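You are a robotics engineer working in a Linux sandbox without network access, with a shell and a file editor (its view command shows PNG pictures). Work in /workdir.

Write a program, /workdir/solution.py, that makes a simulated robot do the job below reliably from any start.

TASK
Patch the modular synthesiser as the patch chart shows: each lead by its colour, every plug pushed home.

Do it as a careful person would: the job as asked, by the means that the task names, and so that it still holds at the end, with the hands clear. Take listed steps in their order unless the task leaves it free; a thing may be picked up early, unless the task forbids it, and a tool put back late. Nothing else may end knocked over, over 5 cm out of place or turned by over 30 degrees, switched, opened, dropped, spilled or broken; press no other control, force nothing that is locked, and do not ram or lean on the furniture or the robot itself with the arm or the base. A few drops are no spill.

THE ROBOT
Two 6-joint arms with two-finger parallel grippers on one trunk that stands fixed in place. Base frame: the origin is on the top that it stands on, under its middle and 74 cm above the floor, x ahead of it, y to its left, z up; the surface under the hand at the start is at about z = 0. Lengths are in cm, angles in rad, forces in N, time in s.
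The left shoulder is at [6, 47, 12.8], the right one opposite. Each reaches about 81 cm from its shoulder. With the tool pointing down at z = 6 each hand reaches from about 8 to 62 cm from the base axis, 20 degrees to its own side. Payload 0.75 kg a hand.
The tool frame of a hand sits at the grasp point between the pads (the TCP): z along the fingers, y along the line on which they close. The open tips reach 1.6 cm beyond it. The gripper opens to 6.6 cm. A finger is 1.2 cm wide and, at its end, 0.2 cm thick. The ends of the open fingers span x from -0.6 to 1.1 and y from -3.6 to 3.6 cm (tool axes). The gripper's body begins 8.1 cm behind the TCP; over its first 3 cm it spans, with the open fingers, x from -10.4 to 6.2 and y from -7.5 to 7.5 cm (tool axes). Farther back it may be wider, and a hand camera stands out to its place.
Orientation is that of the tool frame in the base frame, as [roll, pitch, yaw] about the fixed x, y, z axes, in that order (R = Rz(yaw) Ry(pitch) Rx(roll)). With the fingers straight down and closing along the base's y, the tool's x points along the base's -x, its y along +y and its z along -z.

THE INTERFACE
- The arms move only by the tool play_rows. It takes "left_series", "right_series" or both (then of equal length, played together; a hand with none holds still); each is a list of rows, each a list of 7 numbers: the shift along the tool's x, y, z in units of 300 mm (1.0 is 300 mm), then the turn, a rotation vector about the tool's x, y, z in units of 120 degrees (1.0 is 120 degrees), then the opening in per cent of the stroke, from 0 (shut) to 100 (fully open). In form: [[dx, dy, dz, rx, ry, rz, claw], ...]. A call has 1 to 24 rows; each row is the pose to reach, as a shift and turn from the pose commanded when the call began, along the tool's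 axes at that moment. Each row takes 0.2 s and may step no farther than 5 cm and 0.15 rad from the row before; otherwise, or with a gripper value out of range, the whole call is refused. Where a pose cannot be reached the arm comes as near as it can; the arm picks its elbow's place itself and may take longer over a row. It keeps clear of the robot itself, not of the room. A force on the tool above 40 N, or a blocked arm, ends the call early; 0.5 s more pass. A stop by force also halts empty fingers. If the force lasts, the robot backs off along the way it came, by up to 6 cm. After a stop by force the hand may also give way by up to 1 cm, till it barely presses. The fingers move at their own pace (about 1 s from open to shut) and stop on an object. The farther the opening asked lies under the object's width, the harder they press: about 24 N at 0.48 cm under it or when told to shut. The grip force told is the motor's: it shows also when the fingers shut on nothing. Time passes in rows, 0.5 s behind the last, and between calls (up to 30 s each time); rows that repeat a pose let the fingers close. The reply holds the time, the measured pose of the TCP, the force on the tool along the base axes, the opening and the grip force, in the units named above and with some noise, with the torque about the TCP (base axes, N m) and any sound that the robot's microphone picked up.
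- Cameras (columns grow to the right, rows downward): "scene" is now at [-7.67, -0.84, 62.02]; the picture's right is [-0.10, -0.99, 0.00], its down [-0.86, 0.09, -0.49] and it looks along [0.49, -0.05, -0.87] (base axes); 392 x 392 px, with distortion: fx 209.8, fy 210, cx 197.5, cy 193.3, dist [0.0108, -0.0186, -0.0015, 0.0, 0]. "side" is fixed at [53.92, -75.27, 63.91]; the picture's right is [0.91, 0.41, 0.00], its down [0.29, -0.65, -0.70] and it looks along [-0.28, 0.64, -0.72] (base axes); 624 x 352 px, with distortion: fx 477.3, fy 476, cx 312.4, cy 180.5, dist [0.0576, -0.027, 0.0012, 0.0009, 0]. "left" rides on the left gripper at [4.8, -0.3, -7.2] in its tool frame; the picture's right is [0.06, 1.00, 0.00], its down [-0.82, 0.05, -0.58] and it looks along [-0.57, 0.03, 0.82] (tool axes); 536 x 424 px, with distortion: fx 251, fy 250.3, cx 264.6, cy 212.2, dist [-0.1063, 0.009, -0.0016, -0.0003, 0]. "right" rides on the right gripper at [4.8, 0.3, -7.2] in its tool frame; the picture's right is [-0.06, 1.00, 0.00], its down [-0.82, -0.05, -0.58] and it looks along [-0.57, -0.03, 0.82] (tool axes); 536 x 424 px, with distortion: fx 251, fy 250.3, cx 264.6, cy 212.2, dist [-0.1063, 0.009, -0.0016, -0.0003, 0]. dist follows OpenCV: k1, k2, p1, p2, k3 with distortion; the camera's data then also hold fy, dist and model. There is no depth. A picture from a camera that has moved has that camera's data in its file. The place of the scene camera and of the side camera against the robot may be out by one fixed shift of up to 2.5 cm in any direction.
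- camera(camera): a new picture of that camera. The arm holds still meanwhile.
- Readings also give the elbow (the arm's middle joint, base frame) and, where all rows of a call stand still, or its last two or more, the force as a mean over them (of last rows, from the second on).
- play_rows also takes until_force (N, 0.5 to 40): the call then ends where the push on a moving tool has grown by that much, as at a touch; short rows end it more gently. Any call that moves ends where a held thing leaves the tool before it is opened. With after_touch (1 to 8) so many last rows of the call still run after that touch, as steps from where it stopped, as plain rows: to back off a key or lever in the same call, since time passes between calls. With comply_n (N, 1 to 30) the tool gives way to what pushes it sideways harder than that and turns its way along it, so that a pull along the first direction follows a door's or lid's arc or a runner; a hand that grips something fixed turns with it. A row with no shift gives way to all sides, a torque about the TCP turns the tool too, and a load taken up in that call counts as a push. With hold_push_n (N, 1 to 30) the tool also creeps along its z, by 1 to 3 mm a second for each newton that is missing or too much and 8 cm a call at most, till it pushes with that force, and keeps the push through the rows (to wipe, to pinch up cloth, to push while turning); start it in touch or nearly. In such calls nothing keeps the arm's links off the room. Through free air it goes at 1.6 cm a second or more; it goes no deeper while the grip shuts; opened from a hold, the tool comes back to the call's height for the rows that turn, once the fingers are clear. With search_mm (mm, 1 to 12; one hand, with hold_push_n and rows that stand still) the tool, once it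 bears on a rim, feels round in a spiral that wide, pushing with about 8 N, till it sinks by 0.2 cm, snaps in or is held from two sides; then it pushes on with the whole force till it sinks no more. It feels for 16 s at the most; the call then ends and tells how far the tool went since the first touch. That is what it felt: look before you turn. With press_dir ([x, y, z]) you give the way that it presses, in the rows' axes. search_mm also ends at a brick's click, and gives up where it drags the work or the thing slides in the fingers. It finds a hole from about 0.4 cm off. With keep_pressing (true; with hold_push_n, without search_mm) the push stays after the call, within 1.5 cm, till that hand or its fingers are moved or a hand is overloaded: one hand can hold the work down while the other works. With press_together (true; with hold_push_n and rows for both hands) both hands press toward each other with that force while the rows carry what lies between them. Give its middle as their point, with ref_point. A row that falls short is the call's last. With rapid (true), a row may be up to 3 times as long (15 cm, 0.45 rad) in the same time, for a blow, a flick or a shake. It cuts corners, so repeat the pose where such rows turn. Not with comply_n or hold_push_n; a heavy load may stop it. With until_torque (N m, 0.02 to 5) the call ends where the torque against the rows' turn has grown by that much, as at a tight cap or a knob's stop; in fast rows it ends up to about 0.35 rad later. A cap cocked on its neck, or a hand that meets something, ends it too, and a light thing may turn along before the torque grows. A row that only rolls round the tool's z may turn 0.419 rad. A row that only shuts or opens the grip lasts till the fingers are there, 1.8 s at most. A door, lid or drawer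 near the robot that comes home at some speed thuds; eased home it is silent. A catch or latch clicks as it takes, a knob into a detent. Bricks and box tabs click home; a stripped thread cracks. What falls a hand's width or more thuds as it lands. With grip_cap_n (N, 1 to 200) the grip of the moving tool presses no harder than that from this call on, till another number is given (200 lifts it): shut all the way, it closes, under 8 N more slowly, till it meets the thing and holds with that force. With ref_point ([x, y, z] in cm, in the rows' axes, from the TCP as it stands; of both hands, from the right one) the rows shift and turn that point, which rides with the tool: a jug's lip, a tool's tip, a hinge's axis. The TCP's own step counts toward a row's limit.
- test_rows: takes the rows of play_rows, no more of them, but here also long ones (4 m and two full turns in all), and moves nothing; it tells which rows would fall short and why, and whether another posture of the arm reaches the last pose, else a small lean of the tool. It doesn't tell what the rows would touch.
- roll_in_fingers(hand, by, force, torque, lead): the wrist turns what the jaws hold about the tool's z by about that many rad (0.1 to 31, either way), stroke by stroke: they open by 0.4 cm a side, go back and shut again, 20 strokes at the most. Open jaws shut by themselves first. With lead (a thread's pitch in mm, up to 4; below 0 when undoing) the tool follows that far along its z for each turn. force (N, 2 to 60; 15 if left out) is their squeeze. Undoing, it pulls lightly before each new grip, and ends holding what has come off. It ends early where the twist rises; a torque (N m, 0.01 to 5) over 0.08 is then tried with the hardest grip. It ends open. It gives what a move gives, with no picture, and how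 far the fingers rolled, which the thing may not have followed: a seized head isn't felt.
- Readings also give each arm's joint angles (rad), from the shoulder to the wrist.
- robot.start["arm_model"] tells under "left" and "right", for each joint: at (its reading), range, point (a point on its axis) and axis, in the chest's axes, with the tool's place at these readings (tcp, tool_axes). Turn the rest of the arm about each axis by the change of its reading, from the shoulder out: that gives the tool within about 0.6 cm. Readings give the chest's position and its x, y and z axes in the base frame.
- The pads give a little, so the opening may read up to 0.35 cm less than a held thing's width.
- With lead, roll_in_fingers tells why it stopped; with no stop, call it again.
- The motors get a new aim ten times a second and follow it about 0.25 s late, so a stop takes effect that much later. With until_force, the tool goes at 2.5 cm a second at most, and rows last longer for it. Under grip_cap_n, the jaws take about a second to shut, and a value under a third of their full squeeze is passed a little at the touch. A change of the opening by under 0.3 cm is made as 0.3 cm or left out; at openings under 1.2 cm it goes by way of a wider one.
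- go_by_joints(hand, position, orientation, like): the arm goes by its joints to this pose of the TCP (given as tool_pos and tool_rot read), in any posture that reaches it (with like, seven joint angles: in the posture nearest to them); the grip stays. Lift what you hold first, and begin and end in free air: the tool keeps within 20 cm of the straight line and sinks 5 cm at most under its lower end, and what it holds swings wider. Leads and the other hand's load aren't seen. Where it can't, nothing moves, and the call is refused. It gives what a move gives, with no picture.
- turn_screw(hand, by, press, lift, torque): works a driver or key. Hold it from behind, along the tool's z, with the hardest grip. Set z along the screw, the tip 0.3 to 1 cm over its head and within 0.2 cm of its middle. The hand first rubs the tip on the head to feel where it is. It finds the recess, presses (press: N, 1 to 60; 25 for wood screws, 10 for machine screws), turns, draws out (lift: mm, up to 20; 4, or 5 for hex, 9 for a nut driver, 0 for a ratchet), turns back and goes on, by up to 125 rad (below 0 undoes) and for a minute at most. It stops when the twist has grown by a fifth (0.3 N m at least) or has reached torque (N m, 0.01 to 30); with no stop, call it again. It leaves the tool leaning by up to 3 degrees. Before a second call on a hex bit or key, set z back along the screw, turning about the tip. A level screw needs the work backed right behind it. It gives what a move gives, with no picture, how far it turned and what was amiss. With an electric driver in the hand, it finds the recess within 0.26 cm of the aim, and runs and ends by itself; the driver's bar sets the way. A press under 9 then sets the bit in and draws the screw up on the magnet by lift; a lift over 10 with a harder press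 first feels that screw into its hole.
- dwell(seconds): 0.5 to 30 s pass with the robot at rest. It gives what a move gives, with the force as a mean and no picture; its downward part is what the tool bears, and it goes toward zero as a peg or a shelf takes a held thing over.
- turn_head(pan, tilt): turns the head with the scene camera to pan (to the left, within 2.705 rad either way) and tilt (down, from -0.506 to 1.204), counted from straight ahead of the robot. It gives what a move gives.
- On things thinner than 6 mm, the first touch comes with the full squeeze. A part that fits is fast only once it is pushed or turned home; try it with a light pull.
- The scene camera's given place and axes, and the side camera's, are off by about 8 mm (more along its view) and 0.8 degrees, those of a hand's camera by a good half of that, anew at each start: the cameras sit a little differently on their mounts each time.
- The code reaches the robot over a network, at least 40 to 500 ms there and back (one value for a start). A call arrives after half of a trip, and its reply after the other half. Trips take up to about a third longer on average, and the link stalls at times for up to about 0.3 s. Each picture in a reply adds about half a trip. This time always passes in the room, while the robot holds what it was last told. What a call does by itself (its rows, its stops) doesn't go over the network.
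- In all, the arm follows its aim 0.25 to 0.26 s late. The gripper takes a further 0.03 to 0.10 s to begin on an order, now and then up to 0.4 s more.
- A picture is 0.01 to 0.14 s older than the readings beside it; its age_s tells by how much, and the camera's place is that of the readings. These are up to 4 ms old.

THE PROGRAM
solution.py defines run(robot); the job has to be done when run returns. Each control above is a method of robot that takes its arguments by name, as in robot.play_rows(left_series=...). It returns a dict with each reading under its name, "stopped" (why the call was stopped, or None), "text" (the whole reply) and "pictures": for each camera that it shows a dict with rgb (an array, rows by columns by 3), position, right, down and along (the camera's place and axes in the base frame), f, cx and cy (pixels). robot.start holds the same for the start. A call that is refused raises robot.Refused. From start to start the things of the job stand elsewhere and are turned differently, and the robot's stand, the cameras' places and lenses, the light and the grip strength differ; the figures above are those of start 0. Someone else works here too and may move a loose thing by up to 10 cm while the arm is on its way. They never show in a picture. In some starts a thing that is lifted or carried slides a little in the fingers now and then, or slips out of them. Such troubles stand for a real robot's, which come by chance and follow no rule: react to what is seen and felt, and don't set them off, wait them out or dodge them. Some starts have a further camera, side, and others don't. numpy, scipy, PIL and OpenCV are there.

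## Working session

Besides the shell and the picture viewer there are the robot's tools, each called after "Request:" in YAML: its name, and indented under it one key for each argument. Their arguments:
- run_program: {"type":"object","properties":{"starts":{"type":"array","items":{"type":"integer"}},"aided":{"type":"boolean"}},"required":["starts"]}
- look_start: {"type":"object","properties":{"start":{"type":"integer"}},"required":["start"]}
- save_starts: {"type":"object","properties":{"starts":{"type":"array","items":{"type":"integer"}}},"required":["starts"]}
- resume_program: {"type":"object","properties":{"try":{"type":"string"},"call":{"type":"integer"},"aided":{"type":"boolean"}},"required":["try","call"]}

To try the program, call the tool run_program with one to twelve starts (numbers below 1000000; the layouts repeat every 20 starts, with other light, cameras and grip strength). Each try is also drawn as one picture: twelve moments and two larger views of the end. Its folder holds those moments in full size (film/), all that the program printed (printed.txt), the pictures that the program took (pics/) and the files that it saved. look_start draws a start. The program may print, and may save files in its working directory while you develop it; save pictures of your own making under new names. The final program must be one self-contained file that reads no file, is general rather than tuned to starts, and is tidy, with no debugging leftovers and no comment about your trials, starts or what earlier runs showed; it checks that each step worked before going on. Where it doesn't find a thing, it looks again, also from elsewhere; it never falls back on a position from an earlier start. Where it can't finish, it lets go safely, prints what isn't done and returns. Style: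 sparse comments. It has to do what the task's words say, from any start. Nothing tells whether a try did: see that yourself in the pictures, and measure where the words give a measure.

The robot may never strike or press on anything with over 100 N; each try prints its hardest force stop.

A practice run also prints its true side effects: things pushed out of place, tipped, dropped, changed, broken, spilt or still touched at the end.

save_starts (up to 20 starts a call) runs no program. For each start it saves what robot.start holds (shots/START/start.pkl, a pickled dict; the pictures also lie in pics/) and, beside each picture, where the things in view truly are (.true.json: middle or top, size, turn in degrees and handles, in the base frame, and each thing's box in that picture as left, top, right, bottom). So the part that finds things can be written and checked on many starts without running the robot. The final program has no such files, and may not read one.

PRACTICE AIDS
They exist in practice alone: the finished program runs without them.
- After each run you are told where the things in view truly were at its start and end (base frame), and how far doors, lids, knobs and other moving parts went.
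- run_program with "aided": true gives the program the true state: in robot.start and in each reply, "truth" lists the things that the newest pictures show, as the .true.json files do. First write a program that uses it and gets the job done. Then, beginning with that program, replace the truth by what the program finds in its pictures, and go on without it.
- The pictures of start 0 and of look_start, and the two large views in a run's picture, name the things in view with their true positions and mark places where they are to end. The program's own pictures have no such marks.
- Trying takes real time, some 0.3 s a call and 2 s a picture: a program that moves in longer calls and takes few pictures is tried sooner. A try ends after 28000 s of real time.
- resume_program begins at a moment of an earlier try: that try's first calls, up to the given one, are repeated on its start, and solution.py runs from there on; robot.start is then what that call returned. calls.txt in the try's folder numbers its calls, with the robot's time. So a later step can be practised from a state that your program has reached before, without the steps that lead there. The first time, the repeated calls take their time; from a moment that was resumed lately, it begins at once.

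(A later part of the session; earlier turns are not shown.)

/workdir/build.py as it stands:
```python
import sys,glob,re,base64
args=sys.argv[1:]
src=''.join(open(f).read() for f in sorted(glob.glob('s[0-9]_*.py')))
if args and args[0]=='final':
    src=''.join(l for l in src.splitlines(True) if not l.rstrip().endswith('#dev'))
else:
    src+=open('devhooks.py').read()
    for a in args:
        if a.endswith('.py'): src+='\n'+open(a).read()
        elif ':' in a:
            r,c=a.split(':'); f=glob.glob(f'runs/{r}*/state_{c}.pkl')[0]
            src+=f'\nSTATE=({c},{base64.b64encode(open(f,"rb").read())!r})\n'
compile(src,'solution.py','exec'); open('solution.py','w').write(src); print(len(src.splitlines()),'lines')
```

```bash
cd /workdir && wc -l s*.py devhooks.py build.py && cat s0_math.py s1_vision.py s2_plug.py
```

```text
    78 s0_math.py
   241 s1_vision.py
   101 s2_plug.py
   237 s3_arm.py
   101 s4_room.py
   647 s5_job.py
    15 show.py
  1522 solution.py
   117 devhooks.py
    13 build.py
  3072 total
"""Patches the modular synthesiser as its chart shows.

One hand lifts a lead by a plug, each hand takes a plug as it hangs tip down, and the
two hand cameras guide the plugs into their jacks.  Lengths in cm; headings in degrees.
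"""
import cv2
import numpy as np
from scipy.spatial.transform import Rotation

UP = np.array([0.0, 0.0, 1.0])


class Setback(Exception):
    """A step did not work."""


def unit(v):
    return v / (np.linalg.norm(v, axis=-1, keepdims=True) + 1e-12)


def turn(rotvec):
    return Rotation.from_rotvec(rotvec).as_matrix()


def turn_of(R):
    return Rotation.from_matrix(R).as_rotvec()


def turn_onto(a, b):
    w = np.cross(a, b)
    return turn(unit(w) * np.arctan2(np.linalg.norm(w), a @ b))


def yawed(degrees):
    return turn(np.radians(degrees)[..., None] * UP)


def toward(heading):
    return yawed(heading)[..., 0]


def heading_of(v):
    return np.degrees(np.arctan2(v[1], v[0]))


def degrees_between(a, b):
    return np.degrees(np.arccos(np.clip(unit(a) @ unit(b), -1, 1)))


def tool_axes(heading, lean):
    """Fingers leaning from straight down toward the heading, the camera behind them."""
    h, t = toward(heading), np.radians(lean)
    z, x = np.sin(t) * h - np.cos(t) * UP, -np.cos(t) * h - np.sin(t) * UP
    return np.c_[x, np.cross(z, x), z]


class Pose:
    def __init__(self, p, R):
        self.p, self.R = np.array(p, float), np.array(R, float)

    def __matmul__(self, other):
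        if isinstance(other, Pose):
            return Pose(self @ other.p, self.R @ other.R)
        return np.asarray(other) @ self.R.T + self.p

    def inv(self):
        return Pose(-self.R.T @ self.p, self.R.T)

    def moved(self, shift):
        return Pose(self.p + shift, self.R)

    def blend(self, other, k):
        return Pose(self.p + k * (other.p - self.p), self.R @ turn(k * turn_of(self.R.T @ other.R)))

    def gap(self, other):
        return np.linalg.norm(other.p - self.p), np.linalg.norm(turn_of(self.R.T @ other.R))


# ---------------------------------------------------------------- pictures

HUES = {'red': -3, 'yellow': -81, 'blue': 125, 'green': -144, 'purple': 59}


def sample(img, px, outside=np.nan):
    flat = np.clip(px, -99, 9999).reshape(-1, 2).astype('f4')
    n = len(flat)
    flat = np.r_[flat, np.zeros((-n % 1024, 2), 'f4')].reshape(-1, 1024, 2)
    out = cv2.remap(img, flat, None, cv2.INTER_LINEAR, borderMode=cv2.BORDER_CONSTANT, borderValue=(outside,) * 4)
    return out.reshape((-1,) + img.shape[2:])[:n].reshape(px.shape[:-1] + img.shape[2:])


class Picture:
    def __init__(self, data):
        self.data = data
        axes = np.c_[data['right'], data['down'], data['along']]
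        self.pose = Pose(data['position'], Rotation.from_matrix(axes).as_matrix())
        self.rgb = cv2.GaussianBlur(data['rgb'].astype('f4'), (0, 0), 0.7)
        self.log = np.log(self.rgb * np.float32([0.94, 1, 1.14]) + 12)
        self.chroma = cv2.GaussianBlur(self.log[..., [0, 2]] - self.log[..., [1]], (0, 0), 0.6)
        self.vivid = np.linalg.norm(self.chroma, axis=2)
        self.grey = np.log(self.rgb.mean(2) + 25)
        self.plain = self.grey.copy()
        self.plain[cv2.dilate((self.vivid > 0.45).astype('u1'), np.ones((5, 5))) > 0] = np.nan
        self.masks = {}

    def pixels(self, X):
        """Pixels of points that are given in the camera's own frame."""
        d = self.data
        z = np.maximum(X[..., 2], 1e-3)
        x, y = X[..., 0] / z, X[..., 1] / z
        r2 = np.minimum(x * x + y * y, 3.0)
        k1, k2, p1, p2, k3 = d['dist']
        f = 1 + r2 * (k1 + r2 * (k2 + r2 * k3))
        return np.stack([(x * f + 2 * p1 * x * y + p2 * (r2 + 2 * x * x)) * d['f'] + d['cx'],
                         (y * f + p1 * (r2 + 2 * y * y) + 2 * p2 * x * y) * d['fy'] + d['cy']], -1)

    def project(self, X, eye):
        return self.pixels((X - eye.p) @ eye.R)

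    def ray(self, px, eye):
        d = self.data
        K = np.array([[d['f'], 0, d['cx']], [0, d['fy'], d['cy']], [0, 0, 1]])
        return eye.R @ unit(np.r_[cv2.undistortPoints(np.reshape(px, (1, 1, 2)).astype(float), K, np.array(d['dist'], float))[0, 0], 1])

    def on_level(self, px, eye, height):
        ray = self.ray(px, eye)
        return eye.p + ray * (height - eye.p[2]) / min(ray[2], -0.05)

    def mask(self, colour):
        """How much each pixel looks like the colour, 0 to 1."""
        if colour not in self.masks:
            hue = np.degrees(np.arctan2(self.chroma[..., 1], self.chroma[..., 0]))
            off = np.abs((hue - HUES[colour] + 180) % 360 - 180)
            need = 0.2 + 0.2 * np.clip(self.rgb.max(2) / 90, 0, 1) * (0.7 if colour == 'blue' else 1)
            self.masks[colour] = (np.clip((self.vivid - need) / 0.2 + 0.5, 0, 1) * np.clip((27 - off) / 10, 0, 1)).astype('f4')
        return self.masks[colour]


def strongest(rise, steps):
    """Place and height of the peak in each row, with a slight liking for the middle."""
    i = np.clip(np.argmax(rise * (1 - 0.4 * (steps / steps[-1]) ** 2), 1), 1, len(steps) - 2)
    a, b, c = (rise[np.arange(len(i)), i + d] for d in (-1, 0, 1))
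    return steps[i] + 0.5 * np.clip(0.5 * (c - a) / np.maximum(2 * b - a - c, 1e-6), -1, 1), b


def robust_step(J, off, weight, x, sigma, reach):
    d = np.zeros(len(x))
    for scale in (reach / 2, reach / 3, reach / 4, reach / 4):
        w = weight / (1 + ((off - J @ d) / scale) ** 2) ** 2
        d = np.linalg.solve(J.T @ (J * w[:, None]) + np.diag(sigma ** -2.0), J.T @ (w * off) - x / sigma ** 2)
    return d


def narrow_down(score, sigma, rounds, count):
    """Cross-entropy search around zero; score(xs, k) rates the samples of round k."""
    rng = np.random.default_rng(0)
    x, cov = np.zeros(len(sigma)), np.diag(sigma ** 2)
    for k in range(rounds):
        xs = rng.multivariate_normal(x, cov, count * (1 if k else 3))
        best = xs[np.argsort(0.5 * ((xs / sigma) ** 2).sum(1) - score(xs, k))[:35]]
        x, cov = best[:12].mean(0), np.cov(best.T) * 1.3
    return x


# ---------------------------------------------------------------- rigid things, by their edges

class Outline:
    """Edge points, their normals toward the lighter side, their tangents and their room to both sides."""

    def __init__(self, rows):
        self.P, self.N, self.T, self.room = (np.array(c, float) for c in zip(*rows))

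    @staticmethod
    def line(a, b, normal, room, step):
        a, b = np.array(a, float), np.array(b, float)
        n = max(2, int(np.linalg.norm(b - a) / step))
        return [(a + (b - a) * k, normal, unit(b - a), room) for k in (np.arange(n) + 0.5) / n]

    @staticmethod
    def circle(u, v, r, sign, room, n):
        return [(np.array([u, v, 0]) + r * d, -sign * d, np.cross(UP, d), room) for d in toward(np.arange(n) * 360 / n)]

    def contrast(self, pic, seen, width, every=2):
        use = np.nonzero(self.room >= 0.3)[0][::every]
        step = self.N[use] * np.minimum(self.room[use], width)[:, None]
        d = sample(pic.plain, seen(self.P[use] + step)) - sample(pic.plain, seen(self.P[use] - step))
        return np.nansum(np.clip(d, -0.5, 0.5), -1)

    def search(self, pic, xs, ys, z, headings, tilt=np.eye(3)):
        """The best of a grid of standing places."""
        places = np.stack(np.meshgrid(xs, ys, z), -1).reshape(-1, 1, 3)
        turns = yawed(headings) @ tilt
        scores = [self.contrast(pic, lambda P: pic.project(P @ R.T + places, pic.pose), 1.2, 4) for R in turns]
        i, j = np.unravel_index(np.argmax(scores), np.shape(scores))
        return Pose(places[j, 0], turns[i])

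    def fit(self, pic, eye, shift, swing, depth=10):
        """The camera's pose in the thing's frame, the count of edge points met, and their share."""
        pivot = eye @ [0, 0, depth]
        sigma = np.array([shift] * 3 + [swing] * 3)

        def pose(x):
            Q = turn(x[..., 3:])
            return pivot + x[..., :3] + Q @ (eye.p - pivot), Q @ eye.R

        def seen(x, P):
            p, R = pose(x)
            return pic.pixels((P - p[..., None, :]) @ R)

        x = narrow_down(lambda xs, k: self.contrast(pic, lambda P: seen(xs, P), 1.2 * 0.6 ** k), sigma, 5, 600)
        for reach in (7, 5, 3, 2, 2, 1.5):
            px = seen(x, self.P)
            n = unit(seen(x, self.P + 0.02 * self.T) - px)[:, ::-1] * [1, -1]
            room = ((seen(x, self.P + self.N * self.room[:, None]) - px) * n).sum(1)
            n *= np.sign(room)[:, None]
            s = np.arange(-reach - 1, reach + 1.1, 0.5)
            profile = sample(pic.plain, px[:, None] + s[None, :, None] * n[:, None])
            rise = profile[:, 4:] - profile[:, :-4]
            shown = np.isfinite(rise).all(1) & (np.abs(room) > 1.2)
            off, height = strongest(np.nan_to_num(rise), s[2:-2])
            weight = shown * np.clip(height / 0.25, 0, 1) ** 2 * (height > 0.04)
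            J = np.stack([((seen(x + e, self.P) - px) * n).sum(1) for e in np.eye(6) * 1e-4], 1) * 1e4
            d = robust_step(J, off, weight, x, sigma, reach)
            x = x + d
        met = int(((weight > 0.1) & (np.abs(off - J @ d) < 0.8)).sum())
        return Pose(*pose(x)), met, met / max(shown.sum(), 1)


MODULES, PITCH, JACK_ROWS, PANEL_HEIGHT = 6, 5.08, (0.1, -4.1), 5.0


def jack_point(jack):
    return np.array([(jack[0] - 2.5) * PITCH, JACK_ROWS[jack[1]], 0.0])


def panel_outline():
    rows = []
    for i in range(MODULES):
        u, sign = (i - 2.5) * PITCH, (1 if i % 2 else -1)
        if i < MODULES - 1:
            rows += Outline.line([u + PITCH / 2, -6.3, 0], [u + PITCH / 2, 6.3, 0], [sign, 0, 0], 1.2, 0.4)
        for v in (-6.4, 6.4) if sign < 0 else ():
            rows += Outline.line([u - 1.9, v, 0], [u + 1.9, v, 0], [0, -np.sign(v), 0], 0.8, 0.25)
        for v in JACK_ROWS:
            rows += Outline.circle(u, v, 0.7, sign, 0.35, 20) + Outline.circle(u, v, 0.23, -1, 0.15, 8)
        rows += [(P + [0, 0, 0.15 * (sign > 0)], *rest) for P, *rest in Outline.circle(u, 3.2, 0.9, sign, 0.45, 24)[12:]]
        for du in (-2.1, 2.1):
            rows += Outline.circle(u + du, 6.03, 0.21, sign, 0.12, 6) + Outline.circle(u + du, -6.03, 0.21, sign, 0.12, 6)
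    return Outline(rows)


SHEET = np.array([[-21, 0, 0], [21, 0, 0], [21, 29.7, 0], [-21, 29.7, 0]])
SHEET_TILT = turn([np.radians(59), 0, 0])


def on_chart(point):
    """Where the chart draws a point of the panel."""
    return 1.266 * np.array(point) + [0, 18.47, 0]


def chart_outline():
    rows = []
    for a, b in zip(SHEET, np.roll(SHEET, -1, 0)):
        rows += Outline.line(a, b, np.cross(UP, unit(b - a)), 1.0, 0.8)
    for i in range(MODULES):
        u = (i - 2.5) * PITCH
        rows += Outline.circle(*on_chart([u, 3.2, 0])[:2], 1.1, 1 if i % 2 else -1, 0.6, 12)
        for side in (-1, 1) if i % 2 else ():
            edge = u + side * PITCH / 2
            rows += Outline.line(on_chart([edge, -6.2, 0]), on_chart([edge, 6.2, 0]), [side, 0, 0], 1.2, 0.5)
            rows += Outline.line(on_chart([u - 2, side * 6.35, 0]), on_chart([u + 2, side * 6.35, 0]), [0, side, 0], 0.6, 0.4)
    return Outline(rows)


def finger_outline(width):
    rows = []
    for side in (-1, 1):
        front, back, up_back, ridge, up_ridge = (FINGER + [0, width / 2, 0]) * [1, side, 1]
        rows += Outline.line(front, back, [0, -side, 0.5], 0.6, 0.05)
        rows += Outline.line(back, up_back, [-1, -side, 0], 0.6, 0.12)
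        rows += Outline.line(ridge, up_ridge, [1, 0, 1], 0.6, 0.1)
    return Outline(rows)


FINGER = np.array([[1.0, 0, 1.6], [-0.07, 0, 1.6], [-0.59, 0, -1.4], [1.04, 0.09, 1.25], [1.24, 1.37, -0.46]])
PANEL, CHART = panel_outline(), chart_outline()


def read_chart(pic, eye):
    """The leads in the legend's order, each with its two jacks; None unless all five are plain to see."""
    dot = np.r_[np.zeros((1, 3)), 0.4 * toward(np.arange(0, 360, 45))]

    def colour_at(point):
        shares = {colour: sample(pic.mask(colour), pic.project(point + dot, eye), 0).mean() for colour in HUES}
        best = max(shares, key=shares.get)
        return best if shares[best] > 0.5 else None

    marks = {(i, row): colour_at(on_chart(jack_point((i, row)))) for i in range(MODULES) for row in (0, 1)}
    legend = [colour_at(np.array([-17.3, 8.8 - 1.84 * k, 0])) for k in range(len(HUES))]
    order = legend if set(legend) == set(HUES) else HUES
    patch = {colour: [jack for jack in marks if marks[jack] == colour] for colour in order}
    return patch if all(len(jacks) == 2 for jacks in patch.values()) else None


def lead_places(pic, colour, chart):
    """Places on the table where the picture shows thin things of the colour, the likeliest first."""
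    mask = pic.mask(colour).copy()
    cv2.fillConvexPoly(mask, pic.project(chart @ SHEET, pic.pose).round().astype('i4'), 0)
    grid = np.stack(np.meshgrid(np.arange(-8, 72, 1 / 3), np.arange(-56, 56, 1 / 3), 0.5), -1)[:, :, 0]
    top = sample(mask, pic.project(grid, pic.pose), 0)
    bulky = cv2.morphologyEx((top > 0.3).astype('u1'), cv2.MORPH_OPEN, np.ones((8, 8)))
    top[cv2.dilate(bulky, np.ones((13, 13))) > 0] *= 0.02
    heat = cv2.GaussianBlur(top, (0, 0), 5) * np.where(np.abs(grid[..., 1]) < 45, 1, 0.05)
    places = []
    while heat.max() > 0.008 and len(places) < 3:
        places.append(grid[np.unravel_index(heat.argmax(), heat.shape)])
        heat[np.linalg.norm(grid - places[-1], axis=2) < 9] = 0
    return places



# ---------------------------------------------------------------- plugs, by their silhouettes
# A plug's pose has its origin on the body's front face and its z toward the tip.

PIN, BODY, RELIEF, RADIUS = 1.4, 2.6, 1.0, 0.5
EDGE_BIAS = 0.45


def plug_profile():
    """Rows of height, radius, side, angle on the front rim (0 for flanks) and whether it is coloured."""
    rows = []
    for side in (-1, 1):
        rows += [(z, RADIUS, side, 0, 1) for z in np.linspace(-0.12, 0.1 - BODY, 14)]
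        rows += [(-BODY - k * RELIEF, 0.41 - 0.15 * k, side, 0, 1) for k in np.linspace(0.15, 0.9, 5)]
        rows += [(z - BODY - RELIEF, 0.18, side, 0, 1) for z in (-0.2, -0.4)]
        rows += [(0, RADIUS, side, a, 1) for a in (0.5, 0.65, 0.8, 0.95)]
        rows += [(z, 0.175, side, 0, 0) for z in np.linspace(0.3, 0.95, 5)]
    return np.array(rows).T


PLUG_Z, PLUG_R, PLUG_SIDE, PLUG_RIM, PLUG_DYED = plug_profile()


def plug_at(middle, axis):
    axis = unit(axis)
    side = unit(np.cross(axis, np.eye(3)[np.argmin(np.abs(axis))]))
    return Pose(middle + axis * BODY / 2, np.c_[side, np.cross(axis, side), axis])


def middle_of(plug):
    return plug @ [0, 0, -BODY / 2]


def silhouette(face, axis, eye):
    """Points of the outline as seen from the eye, and their outward normals."""
    face, axis = face[..., None, :], axis[..., None, :]
    ahead = ((eye.p - face) * axis).sum(-1)
    aside = eye.p - face - ahead[..., None] * axis
    graze = np.arccos(np.clip(PLUG_R / np.linalg.norm(aside, axis=-1), 0, 1))
    angle = (PLUG_SIDE * np.where(PLUG_RIM == 0, graze, np.where(ahead < 0, PLUG_RIM, np.pi - PLUG_RIM)))[..., None]
    radial = np.cos(angle) * unit(aside) + np.sin(angle) * np.cross(axis, unit(aside))
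    return face + PLUG_Z[:, None] * axis + PLUG_R[:, None] * radial, np.where(PLUG_RIM[:, None] == 0, radial, axis)


def fit_plug(colour, views, guess, shift, swing, floor=None):
    """The plug's pose near the guess and, for each (picture, eye), the share of its outline that was met."""
    sigma = np.r_[np.broadcast_to(shift, 3), np.broadcast_to(swing, 2)].astype(float)
    dyed = PLUG_DYED > 0

    def place(x):
        axis = unit(guess.R[:, 2] + x[..., 3:] @ guess.R[:, :2].T)
        return middle_of(guess) + x[..., :3] @ guess.R.T + axis * BODY / 2, axis

    def contrast(xs, k):
        total, width = 0, max(0.5 * 0.65 ** k, 0.1)
        for pic, eye in views:
            P, N = (a[:, dyed] for a in silhouette(*place(xs), eye))
            inner = sample(pic.mask(colour), pic.project(P - N * np.minimum(width, PLUG_R[dyed, None]), eye), 0)
            outer = sample(pic.mask(colour), pic.project(P + N * width, eye), 0)
            total = total + (inner - outer).sum(1)
        return total

    x = narrow_down(contrast, sigma, 6, 400)
    for reach in (4, 3, 2, 1.5, 1.5):
        parts = []
        for pic, eye in views:
            P, N = silhouette(*place(x), eye)
            px = pic.project(P, eye)
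            n = unit(pic.project(P + 0.02 * N, eye) - px)
            s = np.arange(-reach - 1, reach + 1.1, 0.5)
            line = px[:, None] + s[None, :, None] * n[:, None]
            tint = sample(pic.mask(colour), line, 0)
            weight = dyed * np.clip(2 * (tint[:, 0] - tint[:, -1]) - 0.5, 0, 1)
            if reach > 2:
                off, _ = strongest(tint[:, :-4] - tint[:, 4:], s[2:-2])
            else:
                rgb = np.nan_to_num(sample(pic.rgb, line))
                off, height = strongest(np.linalg.norm(rgb[:, 4:] - rgb[:, :-4], axis=2), s[2:-2])
                weight = np.where(dyed, weight, 0.5 * (floor is None or P[:, 2] > floor)) * np.clip(height / 30, 0, 1)
            off = off + EDGE_BIAS
            J = np.stack([((pic.project(silhouette(*place(x + e), eye)[0], eye) - px) * n).sum(1) for e in np.eye(5) * 1e-4], 1)
            parts.append((J * 1e4, off, weight * 2))
        d = robust_step(*(np.concatenate(c) for c in zip(*parts)), x, sigma, reach + 1)
        x = x + d
    face, axis = place(x)
    shares = [float(((w > 0.3) & (np.abs(off - J @ d) < 1))[dyed].mean()) for J, off, w in parts]
    return Pose(face, turn_onto(guess.R[:, 2], axis) @ guess.R), shares


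def thick_spots(pic, colour, radius):
    """Middles and ends, in pixels, of the colour's patches that hold a disc of this radius."""
    depth = cv2.distanceTransform((pic.mask(colour) > 0.5).astype('u1'), cv2.DIST_L2, 5)
    count, labels = cv2.connectedComponents((depth > radius).astype('u1'))
    spots = []
    for k in range(1, count):
        px = np.argwhere(labels == k)[:, ::-1].astype(float)
        if len(px) > 2 * radius:
            along = np.linalg.svd(px - px.mean(0), full_matrices=False)[2][0]
            spots.append((len(px), px.mean(0), px.mean(0) + along * radius))
    return [spot[1:] for spot in sorted(spots, key=lambda spot: -spot[0])]
```

```bash
cd /workdir && cat s3_arm.py s4_room.py
```

```text
# ---------------------------------------------------------------- arms

STROKE = 6.6
DEADBAND = np.array([3, 10, 10, 4, 4, 4]) * 1e-3
STIFFNESS = np.array([150, 270, 450, 60, 60, 30]) * 100.0


class Chain:
    """Kinematics of one arm, with the wrist bent down and the upper arm never leaning far back, toward a wall."""

    def __init__(self, start, side):
        model = start['arm_model'][side]
        chest = Pose(start['chest position'], np.transpose(start['chest axes']))
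        self.used = [i for i, (low, high) in enumerate(model['range']) if high > low]
        self.zero = np.array(model['at'])[self.used]
        self.points = chest @ np.array(model['point'])[self.used]
        self.axes = unit(np.array(model['axis'])[self.used] @ chest.R.T)
        self.tool = chest @ Pose(model['tcp'], Rotation.from_matrix(np.transpose(model['tool_axes'])).as_matrix())
        self.low, self.high = np.array(model['range'])[self.used].T + [[0.07], [-0.07]]
        self.low[[1, 2, 4]] = -0.2, 0.25, 0.2

    def forward(self, q):
        frame, points, axes = Pose(np.zeros(3), np.eye(3)), [], []
        for point, axis, Q in zip(self.points, self.axes, turn(self.axes * (q - self.zero)[:, None])):
            points.append(frame @ point)
            axes.append(frame.R @ axis)
            frame = frame @ Pose(point - Q @ point, Q)
        tool = frame @ self.tool
        return tool, np.r_[np.cross(axes, tool.p - points).T, np.transpose(axes)]

    def pose(self, q):
        return self.forward(q)[0]

    def solve(self, goal, near):
        for q in (near, self.zero):
            for _ in range(40):
                tool, J = self.forward(q)
                miss = np.r_[goal.p - tool.p, 20 * turn_of(goal.R @ tool.R.T)]
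                if np.linalg.norm(miss) < 1e-3:
                    return q
                J[3:] *= 20
                step = np.linalg.solve(J.T @ J + 0.05 * np.eye(6), J.T @ miss)
                q = np.clip(q + step * min(1, 0.4 / np.abs(step).max()), self.low, self.high)
        return None

    def steer(self, q, place):
        """The angles with the first three changed to bring the tool near the place, and to its height above all."""
        weights = np.array([1, 1, 5])
        for _ in range(6):
            tool, J = self.forward(q)
            J, miss = J[:3, :3] * weights[:, None], (place - tool.p) * weights
            step = np.linalg.solve(J.T @ J + np.eye(3), J.T @ miss)
            kept = np.clip(q[:3] + step, self.low[:3], self.high[:3]) - q[:3]
            free = J * (np.abs(kept - step) < 1e-9)
            step = kept + np.linalg.solve(free.T @ free + np.eye(3), free.T @ (miss - J @ kept))
            q = np.clip(q + np.r_[step, 0, 0, 0], self.low, self.high)
        return q


class Arm:
    def __init__(self, start, side):
        self.side, self.sign = side, 1 if side == 'left' else -1
        self.chain = Chain(start, side)
        self.read(start)
        self.aim, self.sag, self.opening = self.q, np.zeros(6), STROKE
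        self.mount = self.tool.inv() @ Picture(start['pictures'][side]).pose
        self.eye, self.eye_quality = self.mount, 0.0
        self.plug = self.panel = self.panel_from = None
        self.upright = False

    @property
    def holds(self):
        return self.opening == 0 and self.width > 0.1

    def read(self, reply):
        self.tool = Pose(reply[self.side + '_tool_pos'], Rotation.from_euler('xyz', reply[self.side + '_tool_rot']).as_matrix())
        rough = np.array(reply[self.side + '_joint angles'])[self.chain.used]
        exact = self.chain.solve(self.tool, rough)
        self.q = exact if exact is not None and np.abs(exact - rough).max() < 0.05 else rough
        self.width, self.force = reply[self.side + '_width'], np.array(reply[self.side + '_force'])

    def reaches(self, goal):
        return self.chain.solve(goal, self.q) is not None

    def joints(self, goal, near=None):
        q = self.chain.solve(goal, self.q if near is None else near)
        if q is None:
            raise Setback(f'the {self.side} hand cannot reach {goal.p.round(1)}')
        return q

    def shifting(self, shift):
        """The change of the joints that shifts the tool by this much."""
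        return np.linalg.solve(self.chain.forward(self.q)[1], np.r_[shift, 0, 0, 0])

    def pressing(self, force):
        """The change of the joints' aims that presses the tool straight down with this force."""
        return -force * self.chain.forward(self.q)[1][2] / STIFFNESS

    def rise(self):
        """A way up on which every joint turns through its play."""
        rise = self.shifting(1.5 * UP)
        return np.where(rise < -1e-4, -1, 1) * np.maximum(np.abs(rise), 4 * DEADBAND)

    def path(self, *goals):
        """Joint angles that take the tool through the goals, as nearly along straight lines as they can."""
        path, here = [self.q], self.tool
        for goal in goals:
            q = self.joints(goal, path[-1])
            count = int(max(here.gap(goal)[0] / 3, np.abs(q - path[-1]).max() / 0.15)) + 2
            between = zip(np.linspace(path[-1], q, count)[1:-1], np.linspace(here.p, goal.p, count)[1:-1])
            path, here = path + [self.chain.steer(*point) for point in between] + [q], goal

    def aims(self, path):
        """The path with the lead that the joints need against their weight and friction."""
        way = path[-1] - path[-2]
        lead = np.where(np.abs(way) > 5e-4, self.sag + DEADBAND * np.sign(way), self.aim - self.q)
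        return path + np.linspace(self.aim - self.q, lead, len(path))

    def progress(self, path, speed):
        """How many rows it takes to each point of the path."""
        poses = [self.chain.pose(q) for q in path]
        gaps = np.array([a.gap(b) for a, b in zip(poses, poses[1:])])
        return np.r_[0, np.cumsum((gaps / [speed, 0.135]).max(1) + 1e-6)]

    def spaced(self, path, speed, shares):
        rows = self.progress(path, speed)
        return np.transpose([np.interp(shares * rows[-1], rows, column) for column in path.T])


class Rig:
    def __init__(self, robot):
        self.robot, self.snaps, self.pops = robot, 0, 0
        self.left, self.right = self.arms = Arm(robot.start, 'left'), Arm(robot.start, 'right')

    def other(self, arm):
        return self.right if arm is self.left else self.left

    def read(self, reply):
        for arm in self.arms:
            arm.read(reply)
        self.listen(reply)

    def listen(self, reply):
        heard = ' '.join(line for line in reply.get('text', '').splitlines() if line.startswith('heard'))
        self.snaps, self.pops = self.snaps + ('snap' in heard), self.pops + ('pop' in heard)

    def play(self, aims, **options):
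        """Sends rows of joint aims, as many for each arm."""
        for first in range(0, len(next(iter(aims.values()))), 24):
            series = {}
            for arm, rows in aims.items():
                back = arm.chain.pose(arm.aim).inv()
                steps = [back @ arm.chain.pose(q) for q in rows[first:first + 24]]
                series[arm.side + '_series'] = [
                    np.r_[s.p / 30, turn_of(s.R) / np.radians(120), 100 * arm.opening / STROKE].tolist() for s in steps]
            try:
                reply = self.robot.play_rows(**series, **options)
            except self.robot.Refused as refusal:
                raise Setback(f'a move was refused: {refusal}')
            self.read(reply)
            cut_short = reply['stopped'] or 'out of reach' in reply['text']
            for arm, rows in aims.items():
                arm.aim = arm.q if cut_short else rows[:first + 24][-1]
            trace_play(self, aims, reply)  #dev
            if reply['stopped'] and 'until_force' in options:
                return
            if cut_short:
                raise Setback(f"a move was cut short: {reply['stopped'] or 'out of reach'}")

    def follow(self, paths, speed=4.5, free=True, **options):
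        """Eases the arms along their paths together, at no more than speed cm a row."""
        aims = {arm: arm.aims(path) for arm, path in paths.items()}
        t = np.linspace(0, 1, int(1.5 * max(arm.progress(rows, speed)[-1] for arm, rows in aims.items())) + 3)[1:]
        t = np.r_[t * t * (3 - 2 * t), 1]
        self.play({arm: arm.spaced(rows, speed, t) for arm, rows in aims.items()}, **options)
        for arm, path in paths.items() if free else ():
            arm.sag = np.clip(arm.sag + 0.6 * (path[-1] - arm.q), -0.04, 0.04)

    def follow_apart(self, paths, speed):
        """Moves the hands together, or one after the other where they would come too near."""
        if len(paths) == 1 or all(arm.holds for arm in paths):
            return self.follow(paths, speed)
        a, b = paths
        A, B = ([arm.chain.pose(q) for q in arm.spaced(paths[arm], speed, np.linspace(0, 1, 12))] for arm in paths)
        orders = [([paths], zip(A, B)),
                  ([{a: paths[a]}, {b: paths[b]}], zip(A + A[-1:] * 12, B[:1] * 12 + B)),
                  ([{b: paths[b]}, {a: paths[a]}], zip(A[:1] * 12 + A, B + B[-1:] * 12))]
        for stage in max(orders, key=lambda order: min(3, *(hands_apart(*pair) for pair in order[1])))[0]:
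            self.follow(stage, speed)

    def go(self, arm, *goals, **options):
        self.follow({arm: arm.path(*goals)}, **options)

    def move(self, goals, speed=3.5):
        self.follow_apart({arm: arm.path(goal) for arm, goal in goals.items()}, speed)

    def nudge(self, arm, change):
        self.play({arm: arm.aim + np.outer([0.5, 1], change)})

    def relax(self, arm):
        self.nudge(arm, arm.q + arm.sag - arm.aim)

    def stir(self, arm, radius):
        """Circles the aim sideways, as one wiggles a plug that sticks."""
        circle = radius * toward(np.arange(0, 421, 60)) * np.c_[[0.6, 1, 1, 1, 1, 1, 1, 0]]
        self.play({arm: [arm.aim + arm.shifting(shift) for shift in circle]})

    def lower_onto(self, arm, goal):
        """Comes down with every joint turning one way only, so that friction lets each be corrected."""
        q, rise = arm.joints(goal), arm.rise()
        aims = q + arm.sag - DEADBAND * np.sign(rise) + np.outer([1.1, 0.9, 0.7, 0.5], rise)
        self.play({arm: np.r_[np.linspace(arm.aim, aims[0], int(np.abs(aims[0] - arm.aim).max() / 0.04) + 3)[1:], aims]})
        for k in (0.25, 0):
            self.nudge(arm, q + k * rise - arm.q)
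        note('lowered', arm.tool.p - goal.p)  #dev

    def grip(self, arm, opening):
        arm.opening = opening
        self.play({arm: [arm.aim] * 3})

    def wait(self, seconds):
        self.read(self.robot.dwell(seconds=seconds))

    def look(self, arm):
        reply = self.robot.camera(camera=arm.side)
        self.listen(reply)
        pic = Picture(reply['pictures'][arm.side])
        pic.tool = pic.pose @ arm.mount.inv()
        pic.pose = pic.tool @ arm.eye
        trace_look(self, arm, pic)  #dev
        return pic

    def survey(self):
        return Picture(self.robot.camera(camera='scene')['pictures']['scene'])


# ---------------------------------------------------------------- where things stand

HAND_BOXES = np.array([[[-0.3, -1.7, -1.5], [1.1, 1.7, 1.6]], [[-0.7, -2.7, -5], [1.4, 2.7, -1.5]],
                       [[-3, -4.5, -6.2], [3, 4.5, -5]], [[-3, -7.5, -9], [3, 7.5, -6.2]],
                       [[3, -2.1, -10], [6.2, 2.1, -7.5]], [[-10.4, -2.2, -12], [-3, 2.2, -9.3]],
                       [[-3.5, -3.5, -20], [3.5, 3.5, -9]]])
HAND = np.concatenate([np.stack(np.meshgrid(*np.linspace(low, high, 3).T), -1).reshape(-1, 3) for low, high in HAND_BOXES])
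MAST = np.array([[min(-0.18 * (z - 12), 0), 0, z] for z in range(4, 50, 4)])


def box_distance(points, low, high):
    outside = np.maximum(low - points, points - high)
    return (np.linalg.norm(np.maximum(outside, 0), axis=-1) + np.minimum(outside.max(-1), 0)).min()


def hand_distance(tool, points):
    return box_distance((tool.inv() @ points)[:, None], HAND_BOXES[:, 0], HAND_BOXES[:, 1])


def hands_apart(a, b):
    return min(hand_distance(a, b @ HAND), hand_distance(b, a @ HAND))


def level(pose):
    return Pose(np.r_[pose.p[:2], PANEL_HEIGHT], yawed(heading_of(pose.R[:, 0])))


class Room:
    """The synthesiser and the chart in the base frame; the plugs that stand in jacks, and those of them that are home."""

    def __init__(self):
        self.synth = self.chart = None
        self.scene_shift = np.zeros(3)
        self.plugs, self.home = {}, set()

    def ahead(self):
        return heading_of(self.synth.R[:, 1])

    def locate_synth(self, pic, swing=0.015):
        rough = PANEL.search(pic, np.arange(10, 60), np.arange(-25, 26), PANEL_HEIGHT, np.arange(-150, -29, 4))
        eye, met, share = PANEL.fit(pic, rough.inv() @ pic.pose, 1.2, swing, np.linalg.norm(rough.p - pic.pose.p))
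        note('synth', met, share, (pic.pose @ eye.inv()).p)  #dev
        if met < 80 or share < 0.5:
            return None
        self.synth = level(pic.pose @ eye.inv())
        return pic.pose @ eye.inv()

    def locate_chart(self, scene):
        rough = CHART.search(scene, np.arange(33, 70, 1.5), np.arange(-33, 33, 1.5), 0, np.arange(-130, -49, 5), SHEET_TILT)
        eye, met, share = CHART.fit(scene, rough.inv() @ scene.pose, 1.5, 0.05, 75)
        note('chart', met, share, (scene.pose @ eye.inv()).p)  #dev
        if met > 200 and share > 0.5:
            self.chart = scene.pose @ eye.inv()

    def align_scene(self, seen, pics):
        """Takes the scene camera's fixed shift from where the hand cameras see the synthesiser."""
        places = []
        for pic in pics:
            eye, met, share = PANEL.fit(pic, self.synth.inv() @ pic.pose, 1.6, 0.045, 25)
            if met > 150 and share > 0.5:
                places.append(pic.pose.p - self.synth.R @ eye.p)
        if places:
            self.synth = level(Pose(np.mean(places, 0), self.synth.R))
            self.scene_shift = self.scene_shift + self.synth.p - seen.p
        note('aligned', places, self.scene_shift)  #dev
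        return bool(places)

    def floor_at(self, point):
        """The height of the synthesiser's panel or of the table, whichever lies under the point."""
        return PANEL_HEIGHT * (np.abs(self.synth.inv() @ point)[:2] < [16.5, 7.2]).all()

    def resting_point(self, pic, px):
        on_panel = pic.on_level(px, pic.pose, PANEL_HEIGHT + RADIUS)
        return on_panel if self.floor_at(on_panel) else pic.on_level(px, pic.pose, RADIUS)

    def standing(self, heights, without=None):
        """Points at these heights over the seated plugs."""
        points = [jack_point(jack) + z * UP for jack in self.plugs if jack != without for z in heights]
        return self.synth @ np.reshape(points or [0, 0, -99], (-1, 3))

    def cables(self):
        """Points along the seated plugs and the arches between them."""
        tops = [(3 * jack_point(a) + jack_point(b)) / 4 + 11 * UP for a in self.plugs for b in self.plugs
                if a != b and self.plugs[a] == self.plugs[b]]
        return np.r_[self.standing((3, 6, 9)), self.synth @ np.reshape(tops, (-1, 3))]

    def gaps(self, tool):
        """The hand's distances from the synthesiser, its knobs, the chart, the mast and the sides of the work space."""
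        points = tool @ HAND
        low = points[points[:, 2] < 11]
        return np.array([box_distance(self.synth.inv() @ points, [-16.5, -7.2, -9], [16.5, 7.2, -0.6]),
                         box_distance(self.synth.inv() @ points, [-13.7, 2.3, -9], [13.7, 4.3, 1.4]),
                         box_distance(self.chart.inv() @ points, [-21, -9, -15], [21, 29.7, 0]),
                         min(hand_distance(tool, MAST[:2]) - 4.5, hand_distance(tool, MAST[2:]) - 2),
                         min(55 - np.abs(points[:, 1]).max(), 46 - np.abs(low[:, 1]).max(initial=0))])

    def crowding(self, tool):
        gaps = np.r_[self.gaps(tool), hand_distance(tool, self.cables())]
        return (np.maximum(3 - gaps, 0) ** 2) @ [1, 1, 1, 1, 0.3, 0.5]
```

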